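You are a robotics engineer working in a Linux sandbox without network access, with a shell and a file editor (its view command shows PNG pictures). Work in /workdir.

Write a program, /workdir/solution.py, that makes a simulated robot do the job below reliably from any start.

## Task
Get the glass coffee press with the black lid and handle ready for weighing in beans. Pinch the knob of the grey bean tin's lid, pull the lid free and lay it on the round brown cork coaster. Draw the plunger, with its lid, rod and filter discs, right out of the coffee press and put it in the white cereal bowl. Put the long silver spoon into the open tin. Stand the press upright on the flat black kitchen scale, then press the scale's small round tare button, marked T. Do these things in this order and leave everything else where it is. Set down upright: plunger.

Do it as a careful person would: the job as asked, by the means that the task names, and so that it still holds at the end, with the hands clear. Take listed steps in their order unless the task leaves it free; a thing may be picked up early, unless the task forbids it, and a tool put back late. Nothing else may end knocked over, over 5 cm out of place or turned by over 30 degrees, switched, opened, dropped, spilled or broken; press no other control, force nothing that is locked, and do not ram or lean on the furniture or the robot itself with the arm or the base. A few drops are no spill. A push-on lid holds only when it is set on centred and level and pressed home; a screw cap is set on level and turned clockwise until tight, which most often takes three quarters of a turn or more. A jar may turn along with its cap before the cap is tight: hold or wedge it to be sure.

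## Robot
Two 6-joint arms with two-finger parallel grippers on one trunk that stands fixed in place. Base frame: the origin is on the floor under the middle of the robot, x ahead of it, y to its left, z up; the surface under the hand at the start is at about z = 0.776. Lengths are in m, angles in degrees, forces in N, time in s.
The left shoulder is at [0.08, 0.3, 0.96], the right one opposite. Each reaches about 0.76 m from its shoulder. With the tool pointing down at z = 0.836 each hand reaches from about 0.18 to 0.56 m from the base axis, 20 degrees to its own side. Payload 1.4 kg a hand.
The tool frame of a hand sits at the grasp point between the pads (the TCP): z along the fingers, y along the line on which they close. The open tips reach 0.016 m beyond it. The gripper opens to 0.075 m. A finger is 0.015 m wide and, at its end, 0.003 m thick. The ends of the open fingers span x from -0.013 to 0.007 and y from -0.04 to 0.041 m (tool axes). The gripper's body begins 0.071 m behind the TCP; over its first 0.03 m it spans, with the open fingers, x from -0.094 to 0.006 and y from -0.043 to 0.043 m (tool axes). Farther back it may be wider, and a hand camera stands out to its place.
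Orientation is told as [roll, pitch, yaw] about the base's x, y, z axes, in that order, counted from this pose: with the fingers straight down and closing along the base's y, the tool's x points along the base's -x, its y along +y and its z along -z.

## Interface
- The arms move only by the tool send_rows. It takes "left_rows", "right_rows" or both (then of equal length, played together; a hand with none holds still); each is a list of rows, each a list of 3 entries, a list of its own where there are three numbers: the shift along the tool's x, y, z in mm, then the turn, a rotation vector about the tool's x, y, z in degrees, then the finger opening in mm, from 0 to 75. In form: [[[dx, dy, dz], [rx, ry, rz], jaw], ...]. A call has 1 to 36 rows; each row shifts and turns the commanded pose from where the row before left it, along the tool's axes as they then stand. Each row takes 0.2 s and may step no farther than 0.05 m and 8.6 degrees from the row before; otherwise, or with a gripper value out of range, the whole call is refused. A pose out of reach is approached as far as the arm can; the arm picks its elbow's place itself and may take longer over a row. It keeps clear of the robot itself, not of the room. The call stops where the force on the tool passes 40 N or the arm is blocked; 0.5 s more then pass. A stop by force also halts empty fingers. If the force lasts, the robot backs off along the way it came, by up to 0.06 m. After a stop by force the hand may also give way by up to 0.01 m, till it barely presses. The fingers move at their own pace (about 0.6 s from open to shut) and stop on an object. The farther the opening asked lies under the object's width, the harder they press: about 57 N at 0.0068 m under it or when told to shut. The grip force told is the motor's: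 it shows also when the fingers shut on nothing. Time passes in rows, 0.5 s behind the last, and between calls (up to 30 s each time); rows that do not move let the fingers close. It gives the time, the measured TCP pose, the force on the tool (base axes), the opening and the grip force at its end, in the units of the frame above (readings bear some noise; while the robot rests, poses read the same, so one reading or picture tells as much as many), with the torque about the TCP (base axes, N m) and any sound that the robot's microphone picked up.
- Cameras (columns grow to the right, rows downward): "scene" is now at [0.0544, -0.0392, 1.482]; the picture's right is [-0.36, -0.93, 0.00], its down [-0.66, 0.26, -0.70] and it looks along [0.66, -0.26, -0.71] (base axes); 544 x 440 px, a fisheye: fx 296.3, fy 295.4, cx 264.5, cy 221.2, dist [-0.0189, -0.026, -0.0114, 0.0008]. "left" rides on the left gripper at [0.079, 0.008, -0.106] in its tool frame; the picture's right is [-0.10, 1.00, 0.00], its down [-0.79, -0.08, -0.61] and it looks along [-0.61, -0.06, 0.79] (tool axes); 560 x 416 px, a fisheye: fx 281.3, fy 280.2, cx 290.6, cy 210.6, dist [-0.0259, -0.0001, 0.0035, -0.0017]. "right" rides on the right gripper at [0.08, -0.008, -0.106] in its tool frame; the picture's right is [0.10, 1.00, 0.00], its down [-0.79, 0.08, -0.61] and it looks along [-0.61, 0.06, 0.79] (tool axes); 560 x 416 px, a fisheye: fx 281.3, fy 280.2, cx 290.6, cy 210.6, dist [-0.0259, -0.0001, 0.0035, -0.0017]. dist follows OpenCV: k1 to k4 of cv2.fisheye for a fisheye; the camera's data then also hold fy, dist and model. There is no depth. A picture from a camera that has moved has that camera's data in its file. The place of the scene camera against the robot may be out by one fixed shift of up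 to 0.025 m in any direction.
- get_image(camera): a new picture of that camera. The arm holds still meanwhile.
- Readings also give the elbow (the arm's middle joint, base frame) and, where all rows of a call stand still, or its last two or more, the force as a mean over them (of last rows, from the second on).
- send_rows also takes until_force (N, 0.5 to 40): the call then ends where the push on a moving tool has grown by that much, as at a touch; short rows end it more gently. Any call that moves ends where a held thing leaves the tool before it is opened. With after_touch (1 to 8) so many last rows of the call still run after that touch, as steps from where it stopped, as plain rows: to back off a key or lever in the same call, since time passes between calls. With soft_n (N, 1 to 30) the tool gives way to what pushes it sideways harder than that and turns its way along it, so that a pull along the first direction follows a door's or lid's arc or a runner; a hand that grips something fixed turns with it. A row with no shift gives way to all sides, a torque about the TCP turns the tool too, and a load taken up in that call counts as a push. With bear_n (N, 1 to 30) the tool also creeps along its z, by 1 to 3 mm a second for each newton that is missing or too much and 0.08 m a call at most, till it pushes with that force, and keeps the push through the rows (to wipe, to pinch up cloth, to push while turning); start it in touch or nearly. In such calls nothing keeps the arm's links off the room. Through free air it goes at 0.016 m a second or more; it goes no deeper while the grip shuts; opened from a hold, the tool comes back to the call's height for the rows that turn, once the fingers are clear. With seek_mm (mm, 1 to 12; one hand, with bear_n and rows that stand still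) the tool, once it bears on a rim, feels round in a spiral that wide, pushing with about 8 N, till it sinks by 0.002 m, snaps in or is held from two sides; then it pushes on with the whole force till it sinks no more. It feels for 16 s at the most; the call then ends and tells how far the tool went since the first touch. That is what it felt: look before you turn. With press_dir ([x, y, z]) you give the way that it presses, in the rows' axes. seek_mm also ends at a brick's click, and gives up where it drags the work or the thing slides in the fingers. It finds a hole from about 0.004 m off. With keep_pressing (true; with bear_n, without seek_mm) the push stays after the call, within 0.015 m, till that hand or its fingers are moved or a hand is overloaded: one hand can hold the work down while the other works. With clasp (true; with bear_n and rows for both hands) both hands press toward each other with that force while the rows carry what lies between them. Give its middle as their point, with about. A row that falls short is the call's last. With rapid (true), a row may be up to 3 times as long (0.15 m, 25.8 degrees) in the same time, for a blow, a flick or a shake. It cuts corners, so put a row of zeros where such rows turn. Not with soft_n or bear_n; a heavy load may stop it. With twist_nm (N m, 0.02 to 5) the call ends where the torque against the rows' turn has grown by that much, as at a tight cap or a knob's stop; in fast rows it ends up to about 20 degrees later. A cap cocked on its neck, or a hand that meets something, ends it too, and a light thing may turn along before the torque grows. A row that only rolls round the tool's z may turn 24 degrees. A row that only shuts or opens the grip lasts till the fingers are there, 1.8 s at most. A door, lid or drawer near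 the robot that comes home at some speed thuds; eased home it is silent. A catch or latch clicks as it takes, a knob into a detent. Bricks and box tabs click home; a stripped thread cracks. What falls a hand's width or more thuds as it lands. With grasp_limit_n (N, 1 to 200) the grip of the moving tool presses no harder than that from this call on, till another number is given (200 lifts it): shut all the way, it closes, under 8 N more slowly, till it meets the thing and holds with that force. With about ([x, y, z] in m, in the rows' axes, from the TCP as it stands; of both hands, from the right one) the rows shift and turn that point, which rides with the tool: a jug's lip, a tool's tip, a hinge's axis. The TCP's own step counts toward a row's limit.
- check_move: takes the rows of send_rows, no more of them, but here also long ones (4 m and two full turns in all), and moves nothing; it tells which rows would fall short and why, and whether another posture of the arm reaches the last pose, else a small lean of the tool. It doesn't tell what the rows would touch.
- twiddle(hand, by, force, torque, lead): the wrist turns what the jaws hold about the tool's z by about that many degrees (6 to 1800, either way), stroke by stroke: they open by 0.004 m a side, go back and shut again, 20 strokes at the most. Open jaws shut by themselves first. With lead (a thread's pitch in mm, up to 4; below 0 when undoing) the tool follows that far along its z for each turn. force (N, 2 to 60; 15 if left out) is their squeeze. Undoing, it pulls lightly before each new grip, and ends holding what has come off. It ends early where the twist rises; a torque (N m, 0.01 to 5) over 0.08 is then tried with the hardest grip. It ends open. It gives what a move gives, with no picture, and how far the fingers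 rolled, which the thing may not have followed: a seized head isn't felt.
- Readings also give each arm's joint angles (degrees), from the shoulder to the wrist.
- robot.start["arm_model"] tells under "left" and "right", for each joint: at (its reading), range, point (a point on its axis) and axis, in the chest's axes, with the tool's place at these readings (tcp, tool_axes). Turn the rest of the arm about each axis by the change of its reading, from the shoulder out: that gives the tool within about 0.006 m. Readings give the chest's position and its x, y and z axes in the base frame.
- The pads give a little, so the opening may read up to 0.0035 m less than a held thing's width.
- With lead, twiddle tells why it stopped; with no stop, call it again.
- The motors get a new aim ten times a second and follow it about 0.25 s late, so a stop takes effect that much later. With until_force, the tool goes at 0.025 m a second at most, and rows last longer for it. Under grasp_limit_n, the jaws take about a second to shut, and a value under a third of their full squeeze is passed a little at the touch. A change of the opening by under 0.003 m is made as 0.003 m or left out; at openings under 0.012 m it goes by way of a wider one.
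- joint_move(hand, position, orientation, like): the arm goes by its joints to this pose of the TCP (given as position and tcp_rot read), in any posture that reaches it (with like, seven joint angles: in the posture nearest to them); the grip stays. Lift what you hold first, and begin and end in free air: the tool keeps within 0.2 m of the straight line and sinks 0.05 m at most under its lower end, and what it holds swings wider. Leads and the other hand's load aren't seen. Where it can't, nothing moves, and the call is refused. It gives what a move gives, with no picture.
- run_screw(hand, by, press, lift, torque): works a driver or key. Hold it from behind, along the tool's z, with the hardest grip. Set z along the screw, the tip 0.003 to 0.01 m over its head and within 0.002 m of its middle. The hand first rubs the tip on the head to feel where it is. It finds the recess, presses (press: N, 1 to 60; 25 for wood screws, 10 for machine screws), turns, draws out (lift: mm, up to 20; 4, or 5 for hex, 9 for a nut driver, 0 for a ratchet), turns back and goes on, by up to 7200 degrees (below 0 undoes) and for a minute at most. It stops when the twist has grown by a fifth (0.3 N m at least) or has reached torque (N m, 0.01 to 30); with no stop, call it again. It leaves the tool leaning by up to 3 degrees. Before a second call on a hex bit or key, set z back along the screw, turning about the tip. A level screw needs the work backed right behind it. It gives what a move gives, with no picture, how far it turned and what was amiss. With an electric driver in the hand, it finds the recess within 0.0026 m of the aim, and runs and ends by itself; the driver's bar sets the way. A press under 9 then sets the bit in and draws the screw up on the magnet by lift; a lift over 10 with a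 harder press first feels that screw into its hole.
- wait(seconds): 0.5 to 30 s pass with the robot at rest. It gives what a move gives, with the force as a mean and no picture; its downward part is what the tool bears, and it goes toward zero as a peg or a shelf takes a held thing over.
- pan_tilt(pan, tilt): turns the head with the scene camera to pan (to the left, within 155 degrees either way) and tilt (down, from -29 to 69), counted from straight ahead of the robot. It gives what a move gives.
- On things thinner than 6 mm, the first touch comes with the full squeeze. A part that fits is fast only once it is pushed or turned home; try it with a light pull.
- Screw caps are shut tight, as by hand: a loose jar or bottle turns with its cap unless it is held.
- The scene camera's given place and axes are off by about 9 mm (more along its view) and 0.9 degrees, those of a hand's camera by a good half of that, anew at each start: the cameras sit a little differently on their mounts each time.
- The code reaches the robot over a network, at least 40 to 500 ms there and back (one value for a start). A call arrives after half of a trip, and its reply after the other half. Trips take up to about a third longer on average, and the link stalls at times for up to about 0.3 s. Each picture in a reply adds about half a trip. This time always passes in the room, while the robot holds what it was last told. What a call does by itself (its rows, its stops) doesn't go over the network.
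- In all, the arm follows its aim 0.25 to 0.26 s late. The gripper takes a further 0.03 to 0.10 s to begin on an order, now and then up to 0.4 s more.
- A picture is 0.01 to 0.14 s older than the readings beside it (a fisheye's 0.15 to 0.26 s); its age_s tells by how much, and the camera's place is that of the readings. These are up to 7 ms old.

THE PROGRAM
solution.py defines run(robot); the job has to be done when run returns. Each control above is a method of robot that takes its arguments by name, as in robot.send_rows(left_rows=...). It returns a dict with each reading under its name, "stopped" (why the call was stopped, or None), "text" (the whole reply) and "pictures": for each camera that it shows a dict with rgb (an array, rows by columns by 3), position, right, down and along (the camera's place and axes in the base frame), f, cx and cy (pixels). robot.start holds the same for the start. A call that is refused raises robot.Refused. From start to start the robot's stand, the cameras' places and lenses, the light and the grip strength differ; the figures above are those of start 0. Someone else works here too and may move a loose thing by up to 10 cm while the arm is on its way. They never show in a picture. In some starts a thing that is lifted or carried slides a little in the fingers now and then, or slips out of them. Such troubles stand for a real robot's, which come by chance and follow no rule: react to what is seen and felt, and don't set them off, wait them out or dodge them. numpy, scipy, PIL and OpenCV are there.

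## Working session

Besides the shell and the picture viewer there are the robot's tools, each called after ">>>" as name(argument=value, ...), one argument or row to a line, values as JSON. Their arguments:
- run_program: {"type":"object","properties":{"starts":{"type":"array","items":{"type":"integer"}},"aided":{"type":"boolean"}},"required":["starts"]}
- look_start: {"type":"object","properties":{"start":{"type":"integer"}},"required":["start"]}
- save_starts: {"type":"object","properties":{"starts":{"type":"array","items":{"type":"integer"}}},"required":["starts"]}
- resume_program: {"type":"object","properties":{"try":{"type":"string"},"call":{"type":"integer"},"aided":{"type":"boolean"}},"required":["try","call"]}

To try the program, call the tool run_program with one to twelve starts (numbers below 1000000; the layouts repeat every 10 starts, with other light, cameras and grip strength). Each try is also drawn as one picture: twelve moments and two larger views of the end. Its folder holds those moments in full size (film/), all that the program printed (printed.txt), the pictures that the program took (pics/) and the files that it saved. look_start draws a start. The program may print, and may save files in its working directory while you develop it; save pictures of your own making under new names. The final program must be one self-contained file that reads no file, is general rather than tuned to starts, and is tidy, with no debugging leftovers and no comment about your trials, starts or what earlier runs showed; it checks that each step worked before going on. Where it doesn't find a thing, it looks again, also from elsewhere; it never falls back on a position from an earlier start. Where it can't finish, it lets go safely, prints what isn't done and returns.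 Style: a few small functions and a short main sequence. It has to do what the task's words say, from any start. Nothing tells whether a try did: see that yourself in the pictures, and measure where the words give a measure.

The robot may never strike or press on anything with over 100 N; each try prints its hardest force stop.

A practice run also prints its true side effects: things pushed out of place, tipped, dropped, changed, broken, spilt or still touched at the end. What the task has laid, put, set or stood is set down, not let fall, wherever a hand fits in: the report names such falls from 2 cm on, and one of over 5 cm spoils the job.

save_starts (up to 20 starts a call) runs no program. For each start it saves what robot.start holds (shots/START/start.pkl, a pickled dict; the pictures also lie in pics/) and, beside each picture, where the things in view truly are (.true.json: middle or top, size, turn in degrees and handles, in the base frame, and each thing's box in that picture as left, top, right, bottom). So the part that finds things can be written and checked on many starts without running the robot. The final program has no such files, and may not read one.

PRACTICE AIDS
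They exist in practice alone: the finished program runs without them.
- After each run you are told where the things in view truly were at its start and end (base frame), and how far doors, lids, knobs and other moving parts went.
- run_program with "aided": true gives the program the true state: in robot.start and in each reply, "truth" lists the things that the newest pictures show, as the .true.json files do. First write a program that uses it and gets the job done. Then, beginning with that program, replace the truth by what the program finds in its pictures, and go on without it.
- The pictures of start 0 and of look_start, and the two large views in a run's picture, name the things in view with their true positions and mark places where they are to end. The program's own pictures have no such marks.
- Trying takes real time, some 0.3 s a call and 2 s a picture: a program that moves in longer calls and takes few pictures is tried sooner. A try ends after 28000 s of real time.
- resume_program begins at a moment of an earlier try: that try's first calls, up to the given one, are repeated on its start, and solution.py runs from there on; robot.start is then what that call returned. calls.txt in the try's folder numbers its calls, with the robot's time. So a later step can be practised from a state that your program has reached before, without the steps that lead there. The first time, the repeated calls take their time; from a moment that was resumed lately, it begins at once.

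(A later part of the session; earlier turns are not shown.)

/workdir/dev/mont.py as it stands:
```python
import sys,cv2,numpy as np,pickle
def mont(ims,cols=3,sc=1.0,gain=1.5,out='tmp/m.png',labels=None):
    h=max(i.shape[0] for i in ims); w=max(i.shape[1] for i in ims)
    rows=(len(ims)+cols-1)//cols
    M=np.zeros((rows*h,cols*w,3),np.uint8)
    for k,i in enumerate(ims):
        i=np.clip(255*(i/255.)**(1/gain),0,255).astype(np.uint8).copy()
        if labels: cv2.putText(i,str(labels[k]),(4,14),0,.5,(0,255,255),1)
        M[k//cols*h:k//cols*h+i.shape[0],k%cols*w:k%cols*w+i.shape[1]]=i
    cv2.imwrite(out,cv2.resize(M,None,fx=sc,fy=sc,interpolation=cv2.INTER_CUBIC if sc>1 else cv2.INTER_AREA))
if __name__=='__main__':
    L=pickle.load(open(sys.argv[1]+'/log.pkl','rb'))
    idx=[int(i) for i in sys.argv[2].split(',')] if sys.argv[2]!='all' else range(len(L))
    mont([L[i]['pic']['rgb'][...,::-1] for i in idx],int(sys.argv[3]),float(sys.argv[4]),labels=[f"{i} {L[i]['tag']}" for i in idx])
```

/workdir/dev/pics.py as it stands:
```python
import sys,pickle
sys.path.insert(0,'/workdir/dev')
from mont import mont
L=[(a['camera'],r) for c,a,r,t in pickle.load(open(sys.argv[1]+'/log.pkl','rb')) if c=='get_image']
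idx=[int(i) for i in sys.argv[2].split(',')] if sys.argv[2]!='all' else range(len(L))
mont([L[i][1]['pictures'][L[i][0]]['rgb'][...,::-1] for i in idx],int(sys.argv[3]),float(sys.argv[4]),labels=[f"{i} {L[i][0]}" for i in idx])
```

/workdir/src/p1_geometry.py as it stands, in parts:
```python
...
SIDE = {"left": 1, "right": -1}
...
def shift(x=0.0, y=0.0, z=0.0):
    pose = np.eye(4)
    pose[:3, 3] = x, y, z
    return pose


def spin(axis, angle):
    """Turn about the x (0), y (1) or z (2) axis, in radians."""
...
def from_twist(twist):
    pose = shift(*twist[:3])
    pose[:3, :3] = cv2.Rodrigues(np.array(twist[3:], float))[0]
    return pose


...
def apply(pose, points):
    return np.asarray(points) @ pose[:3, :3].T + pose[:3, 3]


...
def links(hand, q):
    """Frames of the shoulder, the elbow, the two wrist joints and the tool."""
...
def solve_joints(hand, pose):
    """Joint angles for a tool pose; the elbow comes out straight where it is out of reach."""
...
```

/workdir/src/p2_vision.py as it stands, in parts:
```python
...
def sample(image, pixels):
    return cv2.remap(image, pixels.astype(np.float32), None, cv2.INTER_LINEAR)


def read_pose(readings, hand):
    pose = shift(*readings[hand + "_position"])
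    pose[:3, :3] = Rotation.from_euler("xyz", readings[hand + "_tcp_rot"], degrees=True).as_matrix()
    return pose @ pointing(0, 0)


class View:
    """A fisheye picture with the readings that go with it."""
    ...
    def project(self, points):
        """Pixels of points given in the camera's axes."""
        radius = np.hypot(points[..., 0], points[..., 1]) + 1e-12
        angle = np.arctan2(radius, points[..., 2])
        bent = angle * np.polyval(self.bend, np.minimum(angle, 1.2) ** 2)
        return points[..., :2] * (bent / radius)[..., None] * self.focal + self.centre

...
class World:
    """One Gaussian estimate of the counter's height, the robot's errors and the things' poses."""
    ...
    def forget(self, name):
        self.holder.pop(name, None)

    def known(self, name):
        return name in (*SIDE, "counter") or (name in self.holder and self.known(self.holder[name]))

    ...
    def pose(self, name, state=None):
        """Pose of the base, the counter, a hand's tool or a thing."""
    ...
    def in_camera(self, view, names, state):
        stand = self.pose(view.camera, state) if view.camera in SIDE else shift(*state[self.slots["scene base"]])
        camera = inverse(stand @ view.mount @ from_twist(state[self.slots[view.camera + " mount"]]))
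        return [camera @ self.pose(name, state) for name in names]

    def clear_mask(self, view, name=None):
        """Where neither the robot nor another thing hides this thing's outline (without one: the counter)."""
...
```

```bash
cd /workdir && cut -c1-200 runs/014_start3/out.txt | awk '/GRIP plunger/{f=1} f' | grep -v 'search' | cut -c1-170; echo; grep -v '^    \.' runs/014_start12/out.txt | cut -c1-200
```

```text
GRIP plunger right z [-0.41  0.71 -0.57] cpu 15
    . reach 38 r 71.0 err [0 0 2] 0.4 lag [-0.1  0.3 -0.5  0.5 -0.1 -0.2] Fz 1.7 w 0.0601 q [ 29 -26 122  28  95   3]
  look 8 right right:0.91/106 lid:0.76/125(3,4,2) plunger:0.85/93(3,0,1) press:0.81/48(3,1,1 y0) tin:0.70/95(4,3,1) coaster:0.16/53w0.19(3,6,1) 
    . reach 40 r 74.9 err [-1 -2 -4] 0.5 lag [-0.  -0.6  0.2  0.3  0.1 -0.3] Fz 1.0 w 0.0601 q [ 28 -11 123  11  92   4]
  look 9 right right:0.83/105 lid:0.77/105(3,4,2) plunger:0.84/87(2,-1,0) press:0.76/67(2,0,1 y0) tin:0.67/95(3,2,0) coaster:0.32/18w0.39(3,5,0) 
    . move 42 r 78.2 err [ 0 -1 -1] 0.2 lag [ 0.1 -0.6  0.6  0.6  0.2  0.2] Fz -1.1 w 0.0601 q [ 27  -2 122   3  91   3]
    . settle 42 r 78.2 err [ 0 -1 -1] 0.2 lag [ 0.1 -0.6  0.6  0.6  0.2  0.2] Fz -1.1 w 0.0601 q [ 27  -2 122   3  91   3]
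    . set_jaw 43 r 79.9 0 lag [ 0.2 -0.5  0.3  0.6  0.4  0.3] Fz -0.4 w 0.0297 q [ 27  -2 121   3  92   3]
    . bear 44 r 81.0 1.3 lag [ 0.1 -0.   0.6  1.6  0.3  0.2] Fz -1.8 w 0.0297 q [ 27  -2 121   3  92   3]
    . move 45 r 87.9 err [-1 -1 -2] 0.4 lag [-0.2 -0.3  1.1  0.9 -0.   0. ] Fz -5.3 w 0.0297 q [27  2 76 45 91  3]
  look 10 right plunger:0.85/112(3,-1,1) tin:0.97/25(3,2,0) 
    . reach 47 r 93.5 err [-1 -2  1] 0.5 lag [-0.2  0.5  0.2  1.7 -0.3 -0.2] Fz -0.2 w 0.0297 q [  1 -11 113  21  90   2]
  look 11 right plunger:0.85/112(2,-1,0) scale:0.86/69(2,0,0 y0) 
  look 12 scene lid:0.73/135(4,3,2) plunger:0.57/60(2,1,-2) press:0.82/178(1,-1,1 y0) scale:0.79/97(3,-1,0 y0) tin:0.68/95(4,1,0) bowl:0.77/78(0,-3,0) 
    . move 50 r 97.4 err [0 0 0] 0.3 lag [ 0.1 -0.1 -0.3  2.2  0.3  0.2] Fz 0.9 w 0.0297 q [  0  -9 125   8  89   1]
    . settle 50 r 97.4 err [0 0 0] 0.3 lag [ 0.1 -0.1 -0.3  2.2  0.3  0.2] Fz 0.9 w 0.0297 q [  0  -9 125   8  89   1]
    . move 51 r 99.1 err [2 0 4] 0.7 lag [-0.2 -0.3 -0.5  1.7 -0.3  0.2] Fz 1.3 w 0.0297 q [  0  -9 127   4  89   1]
    . bear 52 r 100.6 -2.5 lag [-0.  -1.2 -1.1 -2.3 -0.5  0.3] Fz 4.3 w 0.0297 q [  0  -8 128   4  89   1]
    . bed_in 53 r 107.9 None lag [-0.2 -1.  -1.  -3.1 -0.7  0.3] Fz 1.3 w 0.0297 q [  0  -8 128   3  89   1]
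    . bear 54 r 109.2 0.0 lag [-0.2 -0.3 -0.3 -0.8 -0.8  0.3] Fz -0.8 w 0.0297 q [  0  -8 128   3  88   1]
    . set_jaw 56 r 111.7 30.2 lag [-0.3 -0.1  0.  -0.  -0.4 -0.2] Fz 0.4 w 0.0307 q [  0  -8 128   3  88   1]
    . set_jaw 57 r 113.2 33.7 lag [-0.3 -0.1  0.  -0.1 -0.5 -0.1] Fz -0.1 w 0.0337 q [  0  -8 128   3  88   1]
    . set_jaw 58 r 115.0 60 lag [-0.4 -0.1  0.  -0.  -0.5 -0.1] Fz 0.4 w 0.0597 q [  0  -8 128   3  88   1]
    . move 59 r 117.6 err [-1 -1  1] 0.2 lag [-0.3  0.4 -0.6 -0.2 -0.4  0.1] Fz 1.5 w 0.0597 q [  0 -18 129  12  88   1]
  released lid(4,3,2) plunger(-1,-2,0 t0/2) press(1,-1,1 y0) scale(3,-1,0 y0) tin(4,1,0) coaster(4,4,0) bowl(0,-3,0)
  look 13 right right:0.90/106 plunger:0.87/118(1,-2,-1 t1/2) press:0.75/74(1,0,1 y0) scale:0.58/73(3,0,0 y0) bowl:0.90/38(0,-2,0) 
  look 14 scene lid:0.72/134(5,4,1) plunger:0.79/95(2,-2,-1 t1/2) press:0.81/177(2,-1,1 y0) scale:0.80/96(4,0,0 y0) tin:0.68/95(4,2,0) bowl:0.85/53(0,-2,0) 
GRIP spoon left z [-0.    0.09 -1.  ] cpu 18
    . reach 67 l 130.7 err [-1  0  2] 0.4 lag [-0.3 -0.5 -0.1  0.1  0.2 -0.8] Fz -1.6 w 0.0323 q [ 2 55 39 82 89 80]
  look 15 left left:0.81/116 lid:0.84/133(3,4,1) 
  spoon 0.44 (7,2,-1 y3)
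    . reach 69 l 132.8 err [-1 -1 -4] 0.3 lag [-0.1 -0.3  0.   0.   0.3 -0.2] Fz 0.6 w 0.0323 q [ 2 55 60 61 89 80]
  look 16 left left:0.81/117 lid:0.86/86(3,3,1) coaster:0.79/19(3,4,-1) 
  spoon 0.04 (-95,2,-2 y14 t0/16)
    . move 71 l 138.1 err [-82  -1  -2] 3.7 lag [ 0.1 -4.6  1.9  0.8 -1.2  0.4] Fz 8.5 w 0.0323 q [ 1 80 21 78 86 66]
    . settle 74 l 141.9 err [-82  -1  -4] 3.7 lag [-0.1 -8.1  1.7  4.2 -5.   0.1] Fz 18.8 w 0.0323 q [ 1 80 21 78 86 66]
    . set_jaw 75 l 143.6 0 lag [-0.1 -4.7 -5.1  9.5 -3.8 -0.4] Fz 18.1 w 0.0 q [ 1 83 14 84 88 65]
    . set_jaw 77 l 147.6 12.5 lag [-0.1 -2.  -1.6 -0.4 -0.4 -0. ] Fz 5.7 w 0.0129 q [ 1 81 17 83 87 65]
    . set_jaw 78 l 149.1 16 lag [-0.2 -2.3 -0.8 -0.4 -0.7 -0. ] Fz 5.2 w 0.0162 q [ 1 81 18 83 87 65]
    . set_jaw 79 l 150.8 32 lag [-0.4 -2.4 -0.8  0.9 -0.3 -0.2] Fz 6.1 w 0.032 q [ 1 81 18 85 87 65]
    . move 80 l 153.5 err [-13   0 -25] 1.9 lag [ 0.   1.9 -2.4  1.3 -0.1  0.1] Fz -0.7 w 0.032 q [ 1 80 17 89 88 65]
  released lid(3,3,1) plunger(2,-2,-1 t1/2) press(1,-1,0 y0) scale(3,0,-1 y0) tin(3,2,-1) coaster(3,4,-1) bowl(1,-2,-1) spoon(-1,4,-2 y0 t0/14)
TROUBLE missed the spoon
  look 17 scene lid:0.65/134(3,3,1) plunger:0.80/94(2,-2,-1 t1/2) press:0.82/177(1,-1,0 y0) scale:0.80/96(3,0,-1 y0) tin:0.65/95(3,2,-1) bowl:0.82/54(1,-2,-1) 
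GRIP spoon left z [-0.17  0.42 -0.89] cpu 19
    . reach 87 l 166.7 err [1 0 3] 0.5 lag [-0.2 -0.8  0.4  0.4 -0.3 -0.7] Fz -0.3 w 0.032 q [ 3 42 69 42 92 69]
  look 18 left left:0.25/118w0.26 
  spoon 0.47 (7,3,-2 y9 t0/14)
    . reach 89 l 168.7 err [0 2 1] 0.4 lag [ 0.1 -1.   1.1  0.   0.  -0.4] Fz -0.1 w 0.032 q [ 3 57 59 37 92 69]
  look 19 left left:0.81/116 
  spoon 0.50 (10,14,-2 y10 t0/14)
    . move 91 l 171.8 err [-1 -1  5] 0.2 lag [ 0.2 -1.4  0.9 -0.3  0.3  0.1] Fz 0.8 w 0.032 q [ 3 66 49 38 92 69]
    . settle 94 l 175.2 err [-1  0  4] 0.5 lag [ 0.2 -1.8 -1.4  3.5 -0.3 -0.2] Fz 6.1 w 0.032 q [ 2 67 48 39 91 69]
    . set_jaw 95 l 176.9 0 lag [ 0.1 -1.4 -1.3 -1.  -0.6  0.3] Fz 3.6 w 0.0013 q [ 2 68 48 34 91 69]
    . bear 96 l 178.0 0.3 lag [ 0.1 -1.3 -1.2 -0.9 -0.6  0.3] Fz 3.6 w 0.0013 q [ 2 68 48 34 91 69]
    . move 97 l 180.1 err [-3  2 -9] 1.2 lag [ 0.1  1.5  0.5 -0.1 -0.2  0. ] Fz -2.8 w 0.0013 q [ 2 67 45 40 91 69]
  look 20 left  
    . reach 99 l 185.9 err [-1  0 -1] 0.2 lag [-0.   0.7 -0.2  0.8  0.7  0.4] Fz 0.1 w 0.0013 q [ 22   3 130 -25  83   7]
  look 21 left plunger:0.82/91(2,-2,-1 t1/2) 
  look 22 scene lid:0.75/109(4,4,1) plunger:0.81/94(2,-2,-1 t2/2) press:0.82/177(2,-1,0 y0) scale:0.80/97(4,0,0 y0) tin:0.54/72(3,2,-1) bowl:0.84/54(1,-2,0) 
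    . move 102 l 191.0 err [-1 -1 -2] 0.7 lag [ 0.1 -0.3 -0.4  1.3  0.  -0.3] Fz 2.9 w 0.0013 q [ 22  19 138 -50  82   8]
    . settle 102 l 191.0 err [-1 -1 -2] 0.7 lag [ 0.1 -0.3 -0.4  1.3  0.  -0.3] Fz 2.9 w 0.0013 q [ 22  19 138 -50  82   8]
    . move 103 l 192.7 err [ 1  0 -1] 0.3 lag [ 0.1 -0.2 -0.6  1.  -0.2 -0.1] Fz 2.2 w 0.0013 q [ 22  23 139 -54  83   8]
    . bear 104 l 193.8 0.0 lag [ 0.1 -0.1 -0.4  0.3 -0.1  0. ] Fz 1.8 w 0.0013 q [ 22  23 139 -55  83   8]
    . set_jaw 106 l 196.6 12.5 lag [ 0.  -0.  -0.1  0.1 -0.2 -0. ] Fz 0.5 w 0.0125 q [ 22  23 139 -54  83   8]
    . set_jaw 107 l 198.1 16 lag [ 0.1 -0.  -0.   0.1 -0.1 -0. ] Fz 0.1 w 0.0165 q [ 22  23 139 -54  83   8]
    . set_jaw 108 l 199.8 32 lag [ 0.  -0.  -0.   0.1 -0.2 -0.1] Fz 0.7 w 0.0323 q [ 22  23 139 -54  83   8]
    . move 109 l 202.4 err [0 0 0] 0.2 lag [ 0.1  0.6 -0.4  0.   0.1  0.2] Fz -1.9 w 0.0323 q [ 21  13 149 -54  81   8]
  released lid(4,4,1) plunger(2,-2,-1 t2/2) press(2,-1,0 y0) scale(4,0,0 y0) tin(3,2,-1) coaster(3,4,0) bowl(1,-2,0) spoon(-5,9,14 y4 t59/47)
  look 23 left left:0.83/117 plunger:0.57/42(2,-2,-1 t2/2) press:0.46/160(2,0,0 y0) scale:0.68/43(4,1,0 y0) tin:0.82/59(3,2,0) bowl:0.58/28(1,-2,0) 
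  look 24 scene lid:0.74/134(3,4,1) plunger:0.81/95(2,-2,-1 t2/2) press:0.80/177(2,0,0 y0) scale:0.81/96(4,1,0 y0) tin:0.63/85(3,2,0) bowl:0.85/53(1,-2,0) 
GRIP press right z [ 0.    0.95 -0.31] cpu 20
    !! 117 {'right hand out of reach, approached as far as the arm can': "row 14 (row 14: the arm would meet the robot's body; short by 0.006 m and 2.0 degrees)"}
TROUBLE right hand out of reach, approached as far as the arm can
  look 25 scene lid:0.72/134(3,4,1) plunger:0.84/95(2,-2,-1 t2/2) press:0.80/177(2,0,0 y0) scale:0.81/96(4,1,0 y0) tin:0.59/85(3,2,-1) bowl:0.85/53(1,-2,0) 
GRIP press right z [ 0.    0.95 -0.31] cpu 21
    . reach 124 r 231.5 err [3 3 4] 0.6 lag [-0.3  0.2 -1.3  1.4 -1.2 -0.6] Fz 4.5 w 0.0436 q [ 48 -22 171 -33 139  24]
  look 26 right right:0.80/113 plunger:0.89/68(2,-2,-1 t2/2) press:0.85/207(1,-1,0 y0) tin:0.96/49(3,1,-1) bowl:0.62/94(1,-2,-1) 
    . reach 126 r 233.7 err [3 5 4] 0.8 lag [ 0.6 -1.  -0.3  1.   0.2  0.4] Fz 0.9 w 0.0436 q [ 32   5 164 -61 124  15]
  look 27 right right:0.74/114 plunger:0.88/48(2,-2,-1 t2/2) press:0.70/214(0,-1,0 y0) tin:0.98/25(3,1,-1) bowl:0.48/93(1,-2,-1) 
    . move 128 r 236.7 err [0 3 0] 0.7 lag [ 0.6 -1.   0.   2.   0.3  0.5] Fz 1.0 w 0.0436 q [ 25  16 158 -65 118  12]
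    . settle 128 r 236.7 err [0 3 0] 0.7 lag [ 0.6 -1.   0.   2.   0.3  0.5] Fz 1.0 w 0.0436 q [ 25  16 158 -65 118  12]
    . set_jaw 129 r 238.4 0 lag [ 0.5 -0.8 -0.   1.5  0.4 -0.2] Fz 2.6 w 0.0132 q [ 25  16 157 -66 118  12]
    . bear 130 r 240.1 4.1 lag [ 0.5  0.7  0.9  6.2  0.1 -2.1] Fz -2.1 w 0.0132 q [ 25  16 157 -67 118  12]
    . move 131 r 242.6 err [2 1 1] 0.1 lag [ 0.3  1.9  1.2  5.5 -0.3 -1.8] Fz -6.8 w 0.0132 q [ 25   2 155 -49 118  12]
  look 28 right plunger:0.90/72(2,-2,-1 t2/2) press:0.53/133(0,-2,0 y0) scale:0.48/31(3,1,-1 y0) bowl:0.59/51(1,-2,-1) 
    . reach 133 r 247.8 err [0 5 1] 0.7 lag [ 0.6  1.4  1.1  5.7  0.5 -1.6] Fz -2.6 w 0.0132 q [ 15  48  84 -27  99   4]
  look 29 right press:0.56/124(1,-4,5 y0) 
  look 30 scene lid:0.68/134(3,4,1) plunger:0.82/26(1,-2,-1 t2/2) press:0.84/67(1,-2,3 y0) scale:0.67/90(3,0,0 y0) tin:0.63/85(3,1,-1) bowl:0.78/58(0,-2,0) 
    . move 136 r 250.4 err [1 6 3] 0.7 lag [ 0.6  1.4 -0.2  7.2  0.6 -2.4] Fz -1.8 w 0.0132 q [ 15  49  85 -29  98   4]
    . settle 138 r 252.5 err [-1  0 -2] 0.1 lag [ 0.7  1.5  0.6  6.4  0.4 -2.3] Fz -2.8 w 0.0132 q [ 14  49  86 -31  98   4]
    . move 139 r 254.2 err [0 1 6] 0.4 lag [ 0.6  0.7  0.8  6.1  0.6 -2.1] Fz 0.5 w 0.0132 q [ 14  50  86 -33  98   4]
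    . bear 140 r 255.9 0.0 lag [ 0.6 -1.  -0.6  0.9  0.1 -0.1] Fz 3.0 w 0.0132 q [ 14  51  86 -33  98   4]
    . set_jaw 142 r 259.1 13.7 lag [ 0.4 -0.1 -0.4  0.7  0.3 -0.1] Fz 1.4 w 0.0139 q [ 15  51  86 -32  98   4]
    . set_jaw 143 r 260.6 17.2 lag [ 0.3 -0.1 -0.4  0.7  0.1 -0.2] Fz 1.5 w 0.0168 q [ 15  51  86 -32  98   4]
    . set_jaw 144 r 262.3 44 lag [ 0.3 -0.1 -0.5  1.   0.  -0.2] Fz 0.9 w 0.0439 q [ 15  51  86 -32  98   4]
    . move 145 r 265.0 err [-1  5 -5] 1.1 lag [ 0.3  1.2 -0.9  1.2 -0.5 -0.6] Fz -1.9 w 0.0439 q [ 16  42 100 -36  99   4]
  released lid(3,4,1) plunger(1,-2,-1 t2/2) press(0,-4,0 y0) scale(3,0,0 y0) tin(3,1,-1) coaster(3,4,0) bowl(0,-2,0) spoon(-6,8,15 y3 t59/47)
  look 31 right right:0.73/113 press:0.77/184(0,0,0 y0) 
  look 32 scene lid:0.74/134(3,4,1) plunger:0.83/94(2,-2,-1 t2/2) press:0.86/125(2,-1,1 y0) scale:0.67/94(3,1,-1 y0) tin:0.62/85(3,2,-1) bowl:0.83/71(0,-2,-1) 
    . reach 153 r 278.6 err [ 1 -2  1] 0.3 lag [-0.1 -0.8  0.6  0.3  0.4  0.2] Fz -0.8 w 0.0 q [19 28 84 33 86 -3]
  look 33 right press:0.84/105(2,-1,1 y0) scale:0.67/95(4,0,-1 y0) tin:0.68/84(3,1,-1) 
    . reach 155 r 280.6 err [ 0 -1  2] 0.3 lag [-0.3 -1.1  1.1  0.1 -0.3  0. ] Fz 1.3 w 0.0 q [20 42 80 25 87 -3]
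  look 34 right press:0.71/65(3,-1,1 y0) scale:0.69/101(5,1,-1 y0) tin:0.82/45(2,1,-1) 
    . move 157 r 283.5 err [2 1 2] 0.8 lag [-0.2 -0.8  0.6 -0.2 -0.3 -0.4] Fz 0.6 w 0.0 q [20 50 73 23 87 -2]
    . settle 158 r 284.6 err [1 0 0] 0.2 lag [-0.1 -0.8  0.5 -0.2 -0.1 -0.2] Fz 0.1 w 0.0 q [20 50 72 24 87 -2]
    !! 159 {'heard': 'click'}
    . move 159 r 286.3 err [2 1 5] 0.8 lag [ 0.1 -1.2 -0.2  0.1  0.3  0.2] Fz 3.1 w 0.0 q [20 51 74 21 87 -2]
    . bear 160 r 287.6 -3 lag [-0.1 -2.2 -0.9 -1.6  0.1  0.1] Fz 5.7 w 0.0 q [20 51 74 21 87 -2]
    . bear 162 r 289.1 0.0 lag [-0.1 -1.1 -0.5  0.4  0.2  0.1] Fz 3.3 w 0.0 q [20 51 73 22 87 -2]
    . move 163 r 292.0 err [-2  0 -4] 0.4 lag [ 0.1  0.6  0.2 -0.9  0.2  0.2] Fz -0.1 w 0.0 q [20 42 78 26 87 -2]
  look 36 right press:0.68/65(3,-1,1 y0) scale:0.69/101(5,1,-1 y0) tin:0.81/46(2,1,-1) 
    . move 165 r 294.9 err [1 0 2] 0.1 lag [ 0.1 -0.6  0.   0.8  0.3 -0.1] Fz 0.8 w 0.0 q [20 50 72 24 87 -2]
    . settle 165 r 294.9 err [1 0 2] 0.1 lag [ 0.1 -0.6  0.   0.8  0.3 -0.1] Fz 0.8 w 0.0 q [20 50 72 24 87 -2]
    !! 166 {'heard': 'click'}
    . move 166 r 296.6 err [1 1 4] 0.7 lag [ 0.1 -1.2 -0.   0.1  0.2 -0.1] Fz 3.7 w 0.0 q [20 51 74 21 87 -2]
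    . bear 167 r 298.1 -7 lag [ 0.  -3.5 -2.  -3.7 -0.2 -0.1] Fz 8.9 w 0.0 q [20 51 74 22 87 -2]
    . bear 169 r 299.9 0.0 lag [ 0.1 -1.  -0.5  0.4  0.2 -0.1] Fz 3.6 w 0.0 q [20 51 73 22 87 -2]
    . move 170 r 302.7 err [-1 -1 -2] 0.3 lag [ 0.2  0.6 -0.  -0.8  0.2  0.1] Fz -0.5 w 0.0 q [20 42 78 27 87 -2]
  look 38 right press:0.67/66(3,-1,1 y0) scale:0.69/101(5,1,-1 y0) tin:0.79/46(3,1,-1) 
    . move 172 r 305.8 err [1 0 1] 0.3 lag [ 0.1 -0.8  0.6  0.3  0.1  0.1] Fz 0.8 w 0.0 q [20 50 72 24 87 -2]
    . settle 172 r 305.8 err [1 0 1] 0.3 lag [ 0.1 -0.8  0.6  0.3  0.1  0.1] Fz 0.8 w 0.0 q [20 50 72 24 87 -2]
    . move 173 r 307.5 err [0 1 5] 0.6 lag [-0.  -1.4 -0.   0.3 -0.4  0.1] Fz 2.9 w 0.0 q [20 51 74 22 87 -2]
    !! 174 {'heard': 'click'}
    . bear 174 r 309.5 -14 lag [ 0.1 -6.  -3.7 -7.  -0.8  0.3] Fz 15.8 w 0.0 q [20 51 73 22 87 -2]
    . bear 176 r 311.9 0.0 lag [ 0.1 -1.  -0.6  0.4 -0.2  0.1] Fz 3.9 w 0.0 q [20 51 73 22 87 -2]
    . move 177 r 314.8 err [-1  0 -3] 0.4 lag [ 0.2  0.8 -0.2 -0.7  0.   0.3] Fz -0.9 w 0.0 q [20 42 78 27 87 -2]
  look 40 right press:0.73/65(3,-1,1 y0) scale:0.69/101(5,1,-1 y0) tin:0.79/46(2,1,-1) 
  look 41 scene lid:0.72/134(3,4,1) plunger:0.83/94(2,-2,-1 t2/2) press:0.90/120(4,-1,1 y0) scale:0.69/94(5,1,-1 y0) tin:0.59/85(2,1,-1) bowl:0.84/71(0,-2,-1) 
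END cpu 23

  look 0 scene  
    search press [(0.6, [0.47, 0.58]), (0.15, [0.51, 0.24]), (0.14, [0.64, 0.29])]
  locate press True press:0.84/179(1,-2,-3 y-1) plunger:0.95/44(1,-2,-4) 
    search scale [(0.64, [0.42, 0.8]), (0.44, [0.41, 0.64]), (0.42, [0.44, 0.8])]
  locate scale True scale:0.80/85(6,5,-4 y-1) 
    search tin [(0.52, [0.25, 0.6]), (0.22, [0.8, 0.82]), (0.2, [0.87, 0.79])]
  locate tin True tin:0.51/42(-2,0,-4) lid:0.66/134(-2,1,-4) 
    search coaster [(0.25, [0.12, 0.52]), (0.16, [0.91, 0.59]), (0.09, [0.73, 0.62])]
  locate coaster False  
    search bowl [(0.5, [0.66, 0.59]), (0.29, [0.8, 0.79]), (0.21, [0.69, 0.59])]
  locate bowl True bowl:0.89/67(7,-7,-4) 
  look 1 scene plunger:0.47/40(2,-2,-5) press:0.79/153(1,-3,-5 y-1) bowl:0.90/61(8,-6,-5) 
    search coaster [(0.07, [-0.1, 0.24]), (0.07, [-0.74, 0.4]), (0.06, [0.27, 0.95])]
  locate coaster False  
  look 2 scene lid:0.63/134(-1,0,-4) plunger:0.98/44(1,-3,-5) press:0.82/168(1,-3,-4 y-1) scale:0.75/77(5,3,-5 y0) tin:0.73/41(-1,0,-5) bowl:0.88/67(8,-6,-5) 
    search coaster [(0.26, [0.12, 0.52]), (0.16, [0.91, 0.59]), (0.08, [0.22, -0.87])]
  locate coaster False  
  look 3 scene bowl:0.82/66(7,-7,-5) 
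    search coaster [(0.31, [0.12, 0.52]), (0.16, [0.91, 0.59]), (0.08, [0.15, 0.52])]
  locate coaster True coaster:0.97/31(-4,1,-5) 
GRIP lid left z [ 0.21  0.37 -0.91] cpu 10
  look 4 left left:0.87/112 lid:0.51/132w0.44(6,-9,-1) plunger:0.64/83(8,-12,-1) press:0.62/165(8,-12,0 y-1) scale:0.71/98(11,-8,-1 y-1) tin:0.67/41(6,-9,-1) bowl:0.61/50(14,-16,-1) 
  look 5 left left:0.74/111 lid:0.58/133(6,-8,-1) plunger:0.72/72(8,-11,-1) press:0.63/158(7,-12,0 y-1) scale:0.76/70(10,-9,-1 y0) tin:0.63/39(5,-8,-1) bowl:0.32/46w0.35(13,-16,-1) 
    !! 26 {'heard': 'pop'}
    !! 27 {'heard': 'snap'}
    !! 28 {'heard': 'pop'}
  look 6 left lid:0.79/105(4,-8,-1) plunger:0.74/92(8,-12,0) press:0.64/159(7,-12,0 y-1) scale:0.71/30(10,-9,0 y-1) tin:0.85/31(5,-8,0) bowl:0.27/39w0.30(13,-16,0) 
  look 7 left lid:0.80/104(3,-6,-1 t1/2) plunger:0.77/88(8,-12,0) press:0.56/176(7,-12,0 y-1) tin:0.44/39(5,-8,0) bowl:0.45/60(13,-15,0) coaster:0.93/42(3,-7,0) 
  look 8 scene plunger:0.75/41(8,-11,0) press:0.76/157(7,-11,0 y-1) scale:0.69/111(10,-8,0 y-1) tin:0.61/52(5,-8,0) bowl:0.82/66(14,-15,0) 
    !! 40 {'left hand out of reach, approached as far as the arm can': "row 8 (row 8: the arm would meet the robot's body; short by 0.003 m and 0.0 degrees)"}
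TROUBLE left hand out of reach, approached as far as the arm can
  look 9 scene plunger:0.78/42(8,-11,0) press:0.76/159(7,-11,0 y-1) scale:0.70/63(10,-8,0 y0) tin:0.69/52(5,-8,0) bowl:0.91/64(14,-14,0) 
GRIP lid left z [ 0.3   0.3  -0.91] cpu 14
  look 10 left left:0.74/112 lid:0.71/133(2,-8,0) press:0.57/124(8,-11,1 y-1) scale:0.70/48(10,-8,0 y0) tin:0.65/75(5,-8,0) bowl:0.42/46w0.44(15,-13,0) coaster:0.84/14(3,-7,0) MISSING
TROUBLE the coaster isn't where it was
  look 11 scene plunger:0.80/41(9,-10,1) press:0.77/160(8,-10,1 y-1) scale:0.72/66(10,-7,0 y0) tin:0.61/80(5,-8,0) bowl:0.88/66(15,-13,0) 
    search coaster [(0.21, [0.81, 0.83]), (0.2, [0.81, 0.8]), (0.19, [0.91, 0.58])]
  locate coaster False  
    search coaster [(0.21, [0.81, 0.83]), (0.2, [0.81, 0.8]), (0.19, [0.91, 0.58])]
  locate coaster False  
  look 12 scene plunger:0.51/42(9,-10,1) press:0.77/162(8,-10,1 y-1) bowl:0.92/60(15,-13,0) 
    search coaster [(0.21, [-0.1, 0.23]), (0.19, [-0.78, 0.68]), (0.19, [-0.56, 0.67])]
  locate coaster False  
    search coaster [(0.21, [-0.1, 0.23]), (0.19, [-0.78, 0.68]), (0.19, [-0.56, 0.67])]
  locate coaster False  
  look 13 scene plunger:0.95/44(9,-10,1) press:0.82/170(8,-10,1 y-1) scale:0.80/90(10,-7,0 y0) tin:0.62/95(5,-8,0) bowl:0.88/68(15,-13,0) 
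    search coaster [(0.23, [0.81, 0.81]), (0.17, [0.52, 0.24]), (0.17, [0.91, 0.59])]
  locate coaster False  
    search coaster [(0.23, [0.81, 0.81]), (0.17, [0.52, 0.24]), (0.17, [0.91, 0.59])]
  locate coaster False  
  look 14 scene press:0.84/71(8,-10,1 y-1) bowl:0.86/67(15,-13,0) 
    search coaster [(0.21, [0.8, 0.8]), (0.19, [0.81, 0.82]), (0.19, [-0.53, 0.67])]
  locate coaster False  
    search coaster [(0.21, [0.8, 0.8]), (0.19, [0.81, 0.82]), (0.19, [-0.53, 0.67])]
  locate coaster False  
  look 15 scene tin:0.73/22(5,-8,0) 
    search coaster [(0.21, [-0.11, 0.23]), (0.2, [-0.78, 0.68]), (0.18, [-0.51, 0.69])]
  locate coaster False  
    search coaster [(0.21, [-0.11, 0.23]), (0.2, [-0.78, 0.68]), (0.18, [-0.51, 0.69])]
  locate coaster False  
  look 16 scene plunger:0.98/45(9,-10,0) press:0.82/164(8,-10,1 y-1) bowl:0.88/68(15,-13,0) 
    search coaster [(0.22, [0.81, 0.81]), (0.19, [0.8, 0.85]), (0.18, [0.77, 0.81])]
  locate coaster False  
    search coaster [(0.22, [0.81, 0.81]), (0.19, [0.8, 0.85]), (0.18, [0.77, 0.81])]
  locate coaster False  
  look 17 scene plunger:0.83/42(9,-10,0) press:0.77/160(8,-10,1 y-1) scale:0.71/88(10,-7,0 y0) bowl:0.82/66(15,-13,0) 
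    search coaster [(0.22, [0.81, 0.8]), (0.19, [-0.52, 0.72]), (0.19, [-0.5, 0.68])]
  locate coaster False  
    search coaster [(0.22, [0.81, 0.8]), (0.19, [-0.52, 0.72]), (0.19, [-0.5, 0.68])]
  locate coaster False  
  look 18 scene plunger:0.39/38w0.42(9,-10,0) press:0.75/99(8,-10,1 y-1) bowl:0.89/60(15,-13,0) 
    search coaster [(0.21, [-0.11, 0.23]), (0.19, [-0.55, 0.67]), (0.19, [-0.78, 0.68])]
  locate coaster False  
    search coaster [(0.21, [-0.11, 0.23]), (0.19, [-0.55, 0.67]), (0.19, [-0.78, 0.68])]
  locate coaster False  
  look 19 scene plunger:0.95/44(9,-10,0) press:0.81/167(8,-10,1 y-1) scale:0.80/106(10,-7,0 y0) tin:0.67/70(5,-8,0) bowl:0.88/68(15,-13,0) 
    search coaster [(0.22, [0.81, 0.81]), (0.19, [0.91, 0.59]), (0.18, [0.8, 0.84])]
  locate coaster False  
    search coaster [(0.22, [0.81, 0.81]), (0.19, [0.91, 0.59]), (0.18, [0.8, 0.84])]
  locate coaster False  
TROUBLE can't find the lid or the coaster or the coaster
END cpu 19
```

View /workdir/runs/014_start3/film.png

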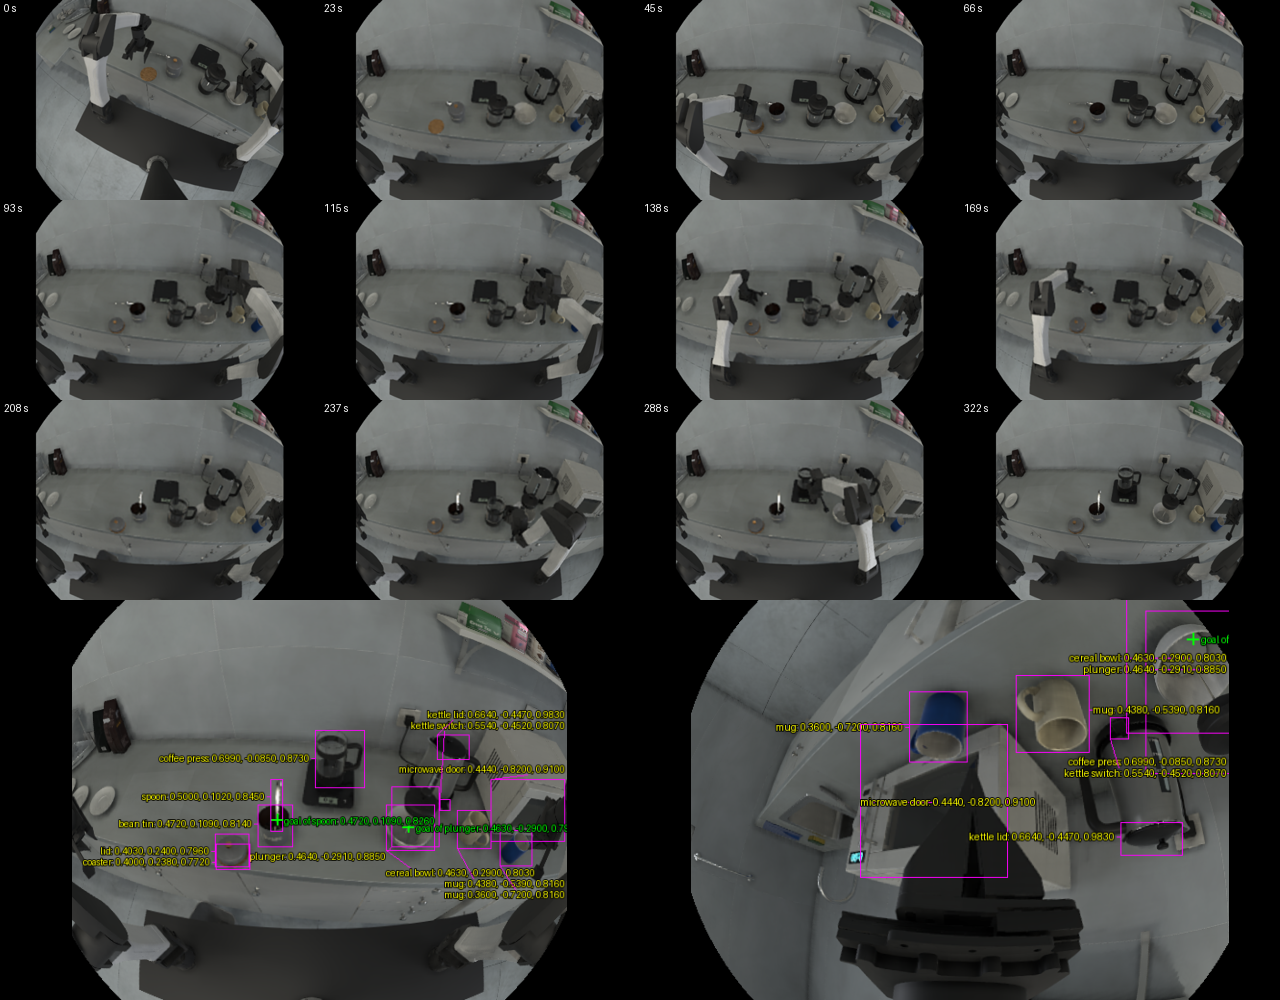

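```bash
cd /workdir && for s in 5 1; do echo == $s; grep -E 'TROUBLE|!!|GRIP|spoon [0-9]|MISSING|Trace' runs/014_start$s/out.txt | cut -c1-170; done; grep -B6 -A1 'TROUBLE left' runs/014_start12/out.txt | cut -c1-170; cat > /tmp/a.py <<'E'
import sys; sys.path.insert(0,'dev')
from lib import *
for r,i,h in (('014_start3',117,'right'),('014_start12',40,'left')):
    L=pickle.load(open(f'runs/{r}/log.pkl','rb'))
    P=read_pose(L[i-1][2],h)
    for k,row in enumerate(L[i][1][h+'_rows']):
        P=P@from_twist(np.r_[np.array(row[0])/1000,np.radians(row[1])]); q=solve_joints(h,P)
        if k>3 and (k%2==1): print(k+1,np.round(np.degrees(q)),np.round(P[:3,3],3),'wrist',np.round(links(h,q)[2][:3,3],3),'elbow',np.round(links(h,q)[1][:3,3],3))
    print(L[i][2]['text'][:400])
E
OMP_NUM_THREADS=1 python /tmp/a.py; python dev/pics.py runs/014_start3 15,16,18,19,20,21,23,34,36 3 0.9
```

```text
== 5
GRIP lid right z [ 0.55  0.15 -0.82] cpu 10
    !! 19 {'heard': 'pop'}
GRIP plunger right z [ 0.    0.91 -0.42] cpu 13
GRIP spoon right z [-0.34  0.6  -0.72] cpu 14
  spoon 0.08 (6,5,-2 y0)
  spoon 0.00 (5,5,-2 y0)
GRIP press right z [ 0.    0.98 -0.17] cpu 16
    !! 132 {'heard': 'click'}
    !! 139 {'heard': 'click'}
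    !! 145 {'heard': 'click'}
== 1
GRIP lid left z [ 0.37 -0.21 -0.91] cpu 10
    !! 18 {'heard': 'pop'}
GRIP plunger right z [-0.41  0.71 -0.57] cpu 14
GRIP spoon left z [-0.    0.17 -0.98] cpu 17
  spoon 0.44 (-1,16,-1 y6)
  spoon 0.25 (-3,-20,-1 y-2)
    !! 72 {'left hand out of reach, approached as far as the arm can': "row 13 (row 13: the arm can't take that pose from this posture; short by 0.01 m and 2.0 degrees)"}
TROUBLE left hand out of reach, approached as far as the arm can
GRIP spoon left z [-0.    0.42 -0.91] cpu 18
  spoon 0.42 (1,5,-1 y5 t0/17)
  spoon 0.47 (3,9,-1 y4 t0/17)
GRIP press right z [ 0.    0.95 -0.31] cpu 19
    !! 142 {'heard': 'click'}
    !! 149 {'heard': 'click'}
    !! 157 {'heard': 'click'}
    . move 34 l 75.8 err [0 2 1] 0.2 lag [-0.3 -0.5 -0.7  0.9 -0.4 -0.3] Fz 1.2 w 0.0202 q [-69 -10 150  19  92   1]
    . bear 35 l 77.4 0.0 lag [-0.3 -0.7 -0.7  0.4 -0.5 -0.3] Fz 3.5 w 0.0202 q [-69 -10 150  19  92   1]
    . set_jaw 37 l 81.1 20.7 lag [-0.2 -0.1  0.  -0.  -0.  -0. ] Fz -0.1 w 0.0209 q [-69 -10 150  19  92   1]
    . set_jaw 38 l 82.8 24.2 lag [-0.2 -0.1  0.  -0.  -0.  -0. ] Fz -0.4 w 0.0239 q [-69 -10 150  19  92   1]
    . set_jaw 39 l 84.8 50 lag [-0.2 -0.1  0.  -0.  -0.  -0. ] Fz 0.0 w 0.0499 q [-69 -10 150  19  92   1]
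    !! 40 {'left hand out of reach, approached as far as the arm can': "row 8 (row 8: the arm would meet the robot's body; short by 0.003 m and 0.0 degrees)"}
TROUBLE left hand out of reach, approached as far as the arm can
  look 9 scene plunger:0.78/42(8,-11,0) press:0.76/159(7,-11,0 y-1) scale:0.70/63(10,-8,0 y0) tin:0.69/52(5,-8,0) bowl:0.91/64(14,-14,0) 
6 [ 49. -17. 126.  27. 110.  11.] [ 0.311 -0.09   0.987] wrist [ 0.189 -0.153  1.187] elbow [ 0.024 -0.341  1.213]
8 [ 49. -18. 138.  12. 118.  15.] [ 0.324 -0.103  0.959] wrist [ 0.18  -0.163  1.142] elbow [ 0.02  -0.346  1.211]
10 [ 49. -19. 149.  -3. 126.  18.] [ 0.328 -0.123  0.935] wrist [ 0.166 -0.179  1.099] elbow [ 0.017 -0.35   1.21 ]
12 [ 49. -20. 160. -18. 133.  22.] [ 0.325 -0.151  0.916] wrist [ 0.147 -0.2    1.059] elbow [ 0.013 -0.354  1.208]
14 [ 49. -21. 171. -33. 141.  26.] [ 0.314 -0.185  0.902] wrist [ 0.124 -0.226  1.024] elbow [ 0.01  -0.358  1.206]
time_s: 217.0
left_position: [0.2366, 0.5108, 1.0705]
left_tcp_rot: [0.5, -30.2, 49.7]
left_force: [-0.1, -1.7, -2.1]
left_torque: [0.04, 0.05, 0.0]
left_width: 0.0323
left_gripper_force: 0.1
left_joint angles: [-49.7, -14.3, 0.0, 98.5, 65.7, 90.5, 0.0]
left_elbow: [0.031, 0.265, 1.2159]
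right_position: [0.316, -0.1776, 0.9061]
right_tcp_rot: [11.2, -72.5, -14.5]
right_force: [1.7, 0.8, -2.1]
righ
6 [-69. -18. 148.  29.  92.   1.] [0.131 0.498 0.859] wrist [0.119 0.453 1.099] elbow [0.038 0.242 1.211]
8 [-69. -21. 147.  32.  92.   1.] [0.13  0.494 0.869] wrist [0.117 0.448 1.109] elbow [0.034 0.231 1.207]
10 [-69. -22. 147.  34.  92.   1.] [0.129 0.491 0.874] wrist [0.116 0.446 1.114] elbow [0.032 0.227 1.205]
time_s: 87.5
left_position: [0.1291, 0.4931, 0.8635]
left_tcp_rot: [1.3, -20.8, 70.5]
left_force: [3.1, 2.1, -0.5]
left_torque: [0.0, 0.05, 0.02]
left_width: 0.0499
left_gripper_force: 0.0
left_joint angles: [-69.1, -19.5, 0.0, 147.9, 30.9, 91.8, 1.3]
left_elbow: [0.0359, 0.236, 1.2089]
left hand out of reach, approached as far as the arm can: row 8 (row 8: the arm would meet the robot's body; sho
```

View /workdir/tmp/m.png

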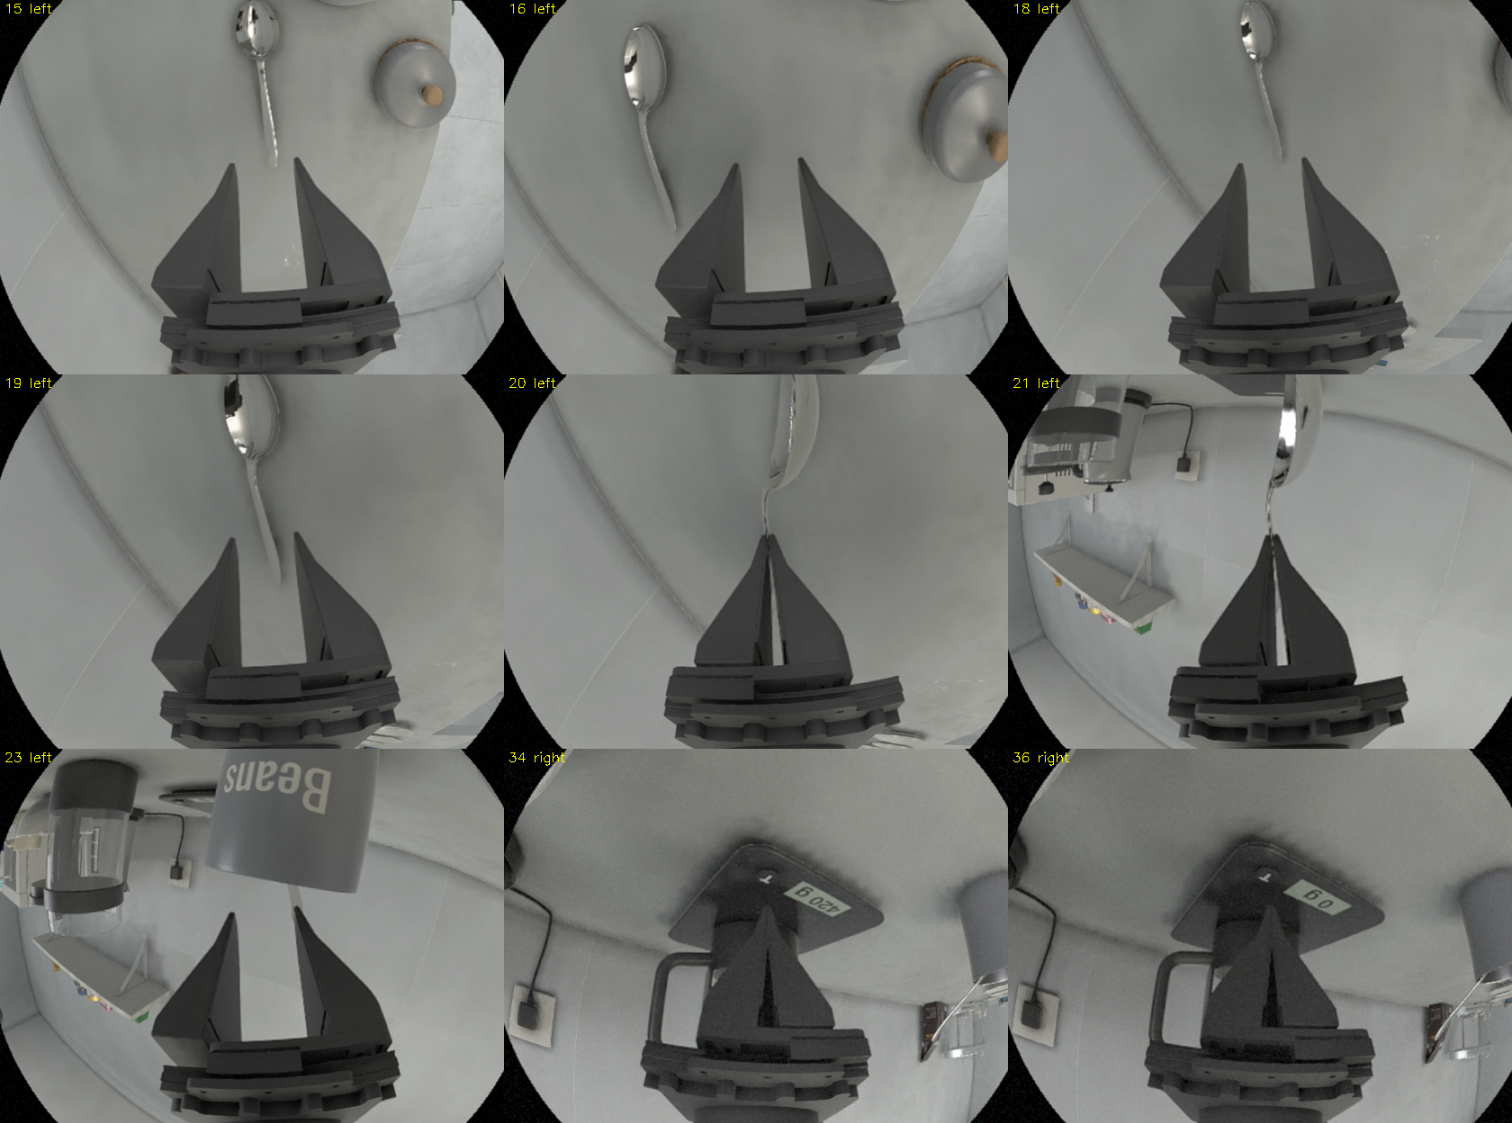

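```bash
cd /workdir && cat >> dev/lib.py <<'E'
def looks(run):
    """(index, world, view, rgb, truth) for each look of a run"""
    L=pickle.load(open(run+'/log.pkl','rb')); n=-1; last=L[0][2]
    for c,a,r,t in L:
        if c!='get_image': last=r; continue
        n+=1
        if 'world' in a:
            w=World.__new__(World); w.__dict__=a['world']; p=r['pictures'][a['camera']]
            yield n,w,View(a['camera'],p,last),p['rgb'],t
def spoon_true(w,T):
    t=T['spoon']; off=w.pose('tin')[:2,3]-np.array(T['bean tin']['centre'][:2]) if w.known('tin') else 0
    return shift(*(np.array(t['centre'][:2])+off),w.counter)@spin(2,np.radians(t['yaw']))
def rect(w,v,img,P,xs,ys,z):
    X,Y=np.meshgrid(xs,ys); pts=np.dstack([X,Y,z(X) if callable(z) else 0*X+z])
    return sample(img,v.project(apply(w.in_camera(v,['base'],w.mean)[0]@P,pts)))
E
cat > /tmp/a.py <<'E'
import sys; sys.path.insert(0,'dev')
from lib import *
ims=[];lab=[]
for r in ('014_start3','014_start5','014_start1','014_start12'):
    k=0
    for n,w,v,rgb,T in looks('runs/'+r):
        if T['spoon']['tilt']>25 or not w.known('tin') or w.holder.get('spoon') in SIDE: continue
        P=spoon_true(w,T); C=w.in_camera(v,['base'],w.mean)[0]
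        w.forget('spoon')
        vis=sample(w.clear_mask(v),v.project(apply(C@P,[[x,0,.008] for x in np.linspace(-.09,.09,10)]))[None]).mean()
        if vis<.7: continue
        if v.camera=='scene':
            k+=1
            if k>2: continue
        ims.append(rect(w,v,rgb,P,np.arange(-.13,.13,.0008),np.arange(.045,-.045,-.0008),.009)[...,::-1]); lab.append(f'{r[-2:]} {n} {v.camera} t{T["spoon"]["tilt"]}')
mont(ims,4,1.1,labels=lab)
E
OMP_NUM_THREADS=1 python /tmp/a.py
```

```text
(no output)
```

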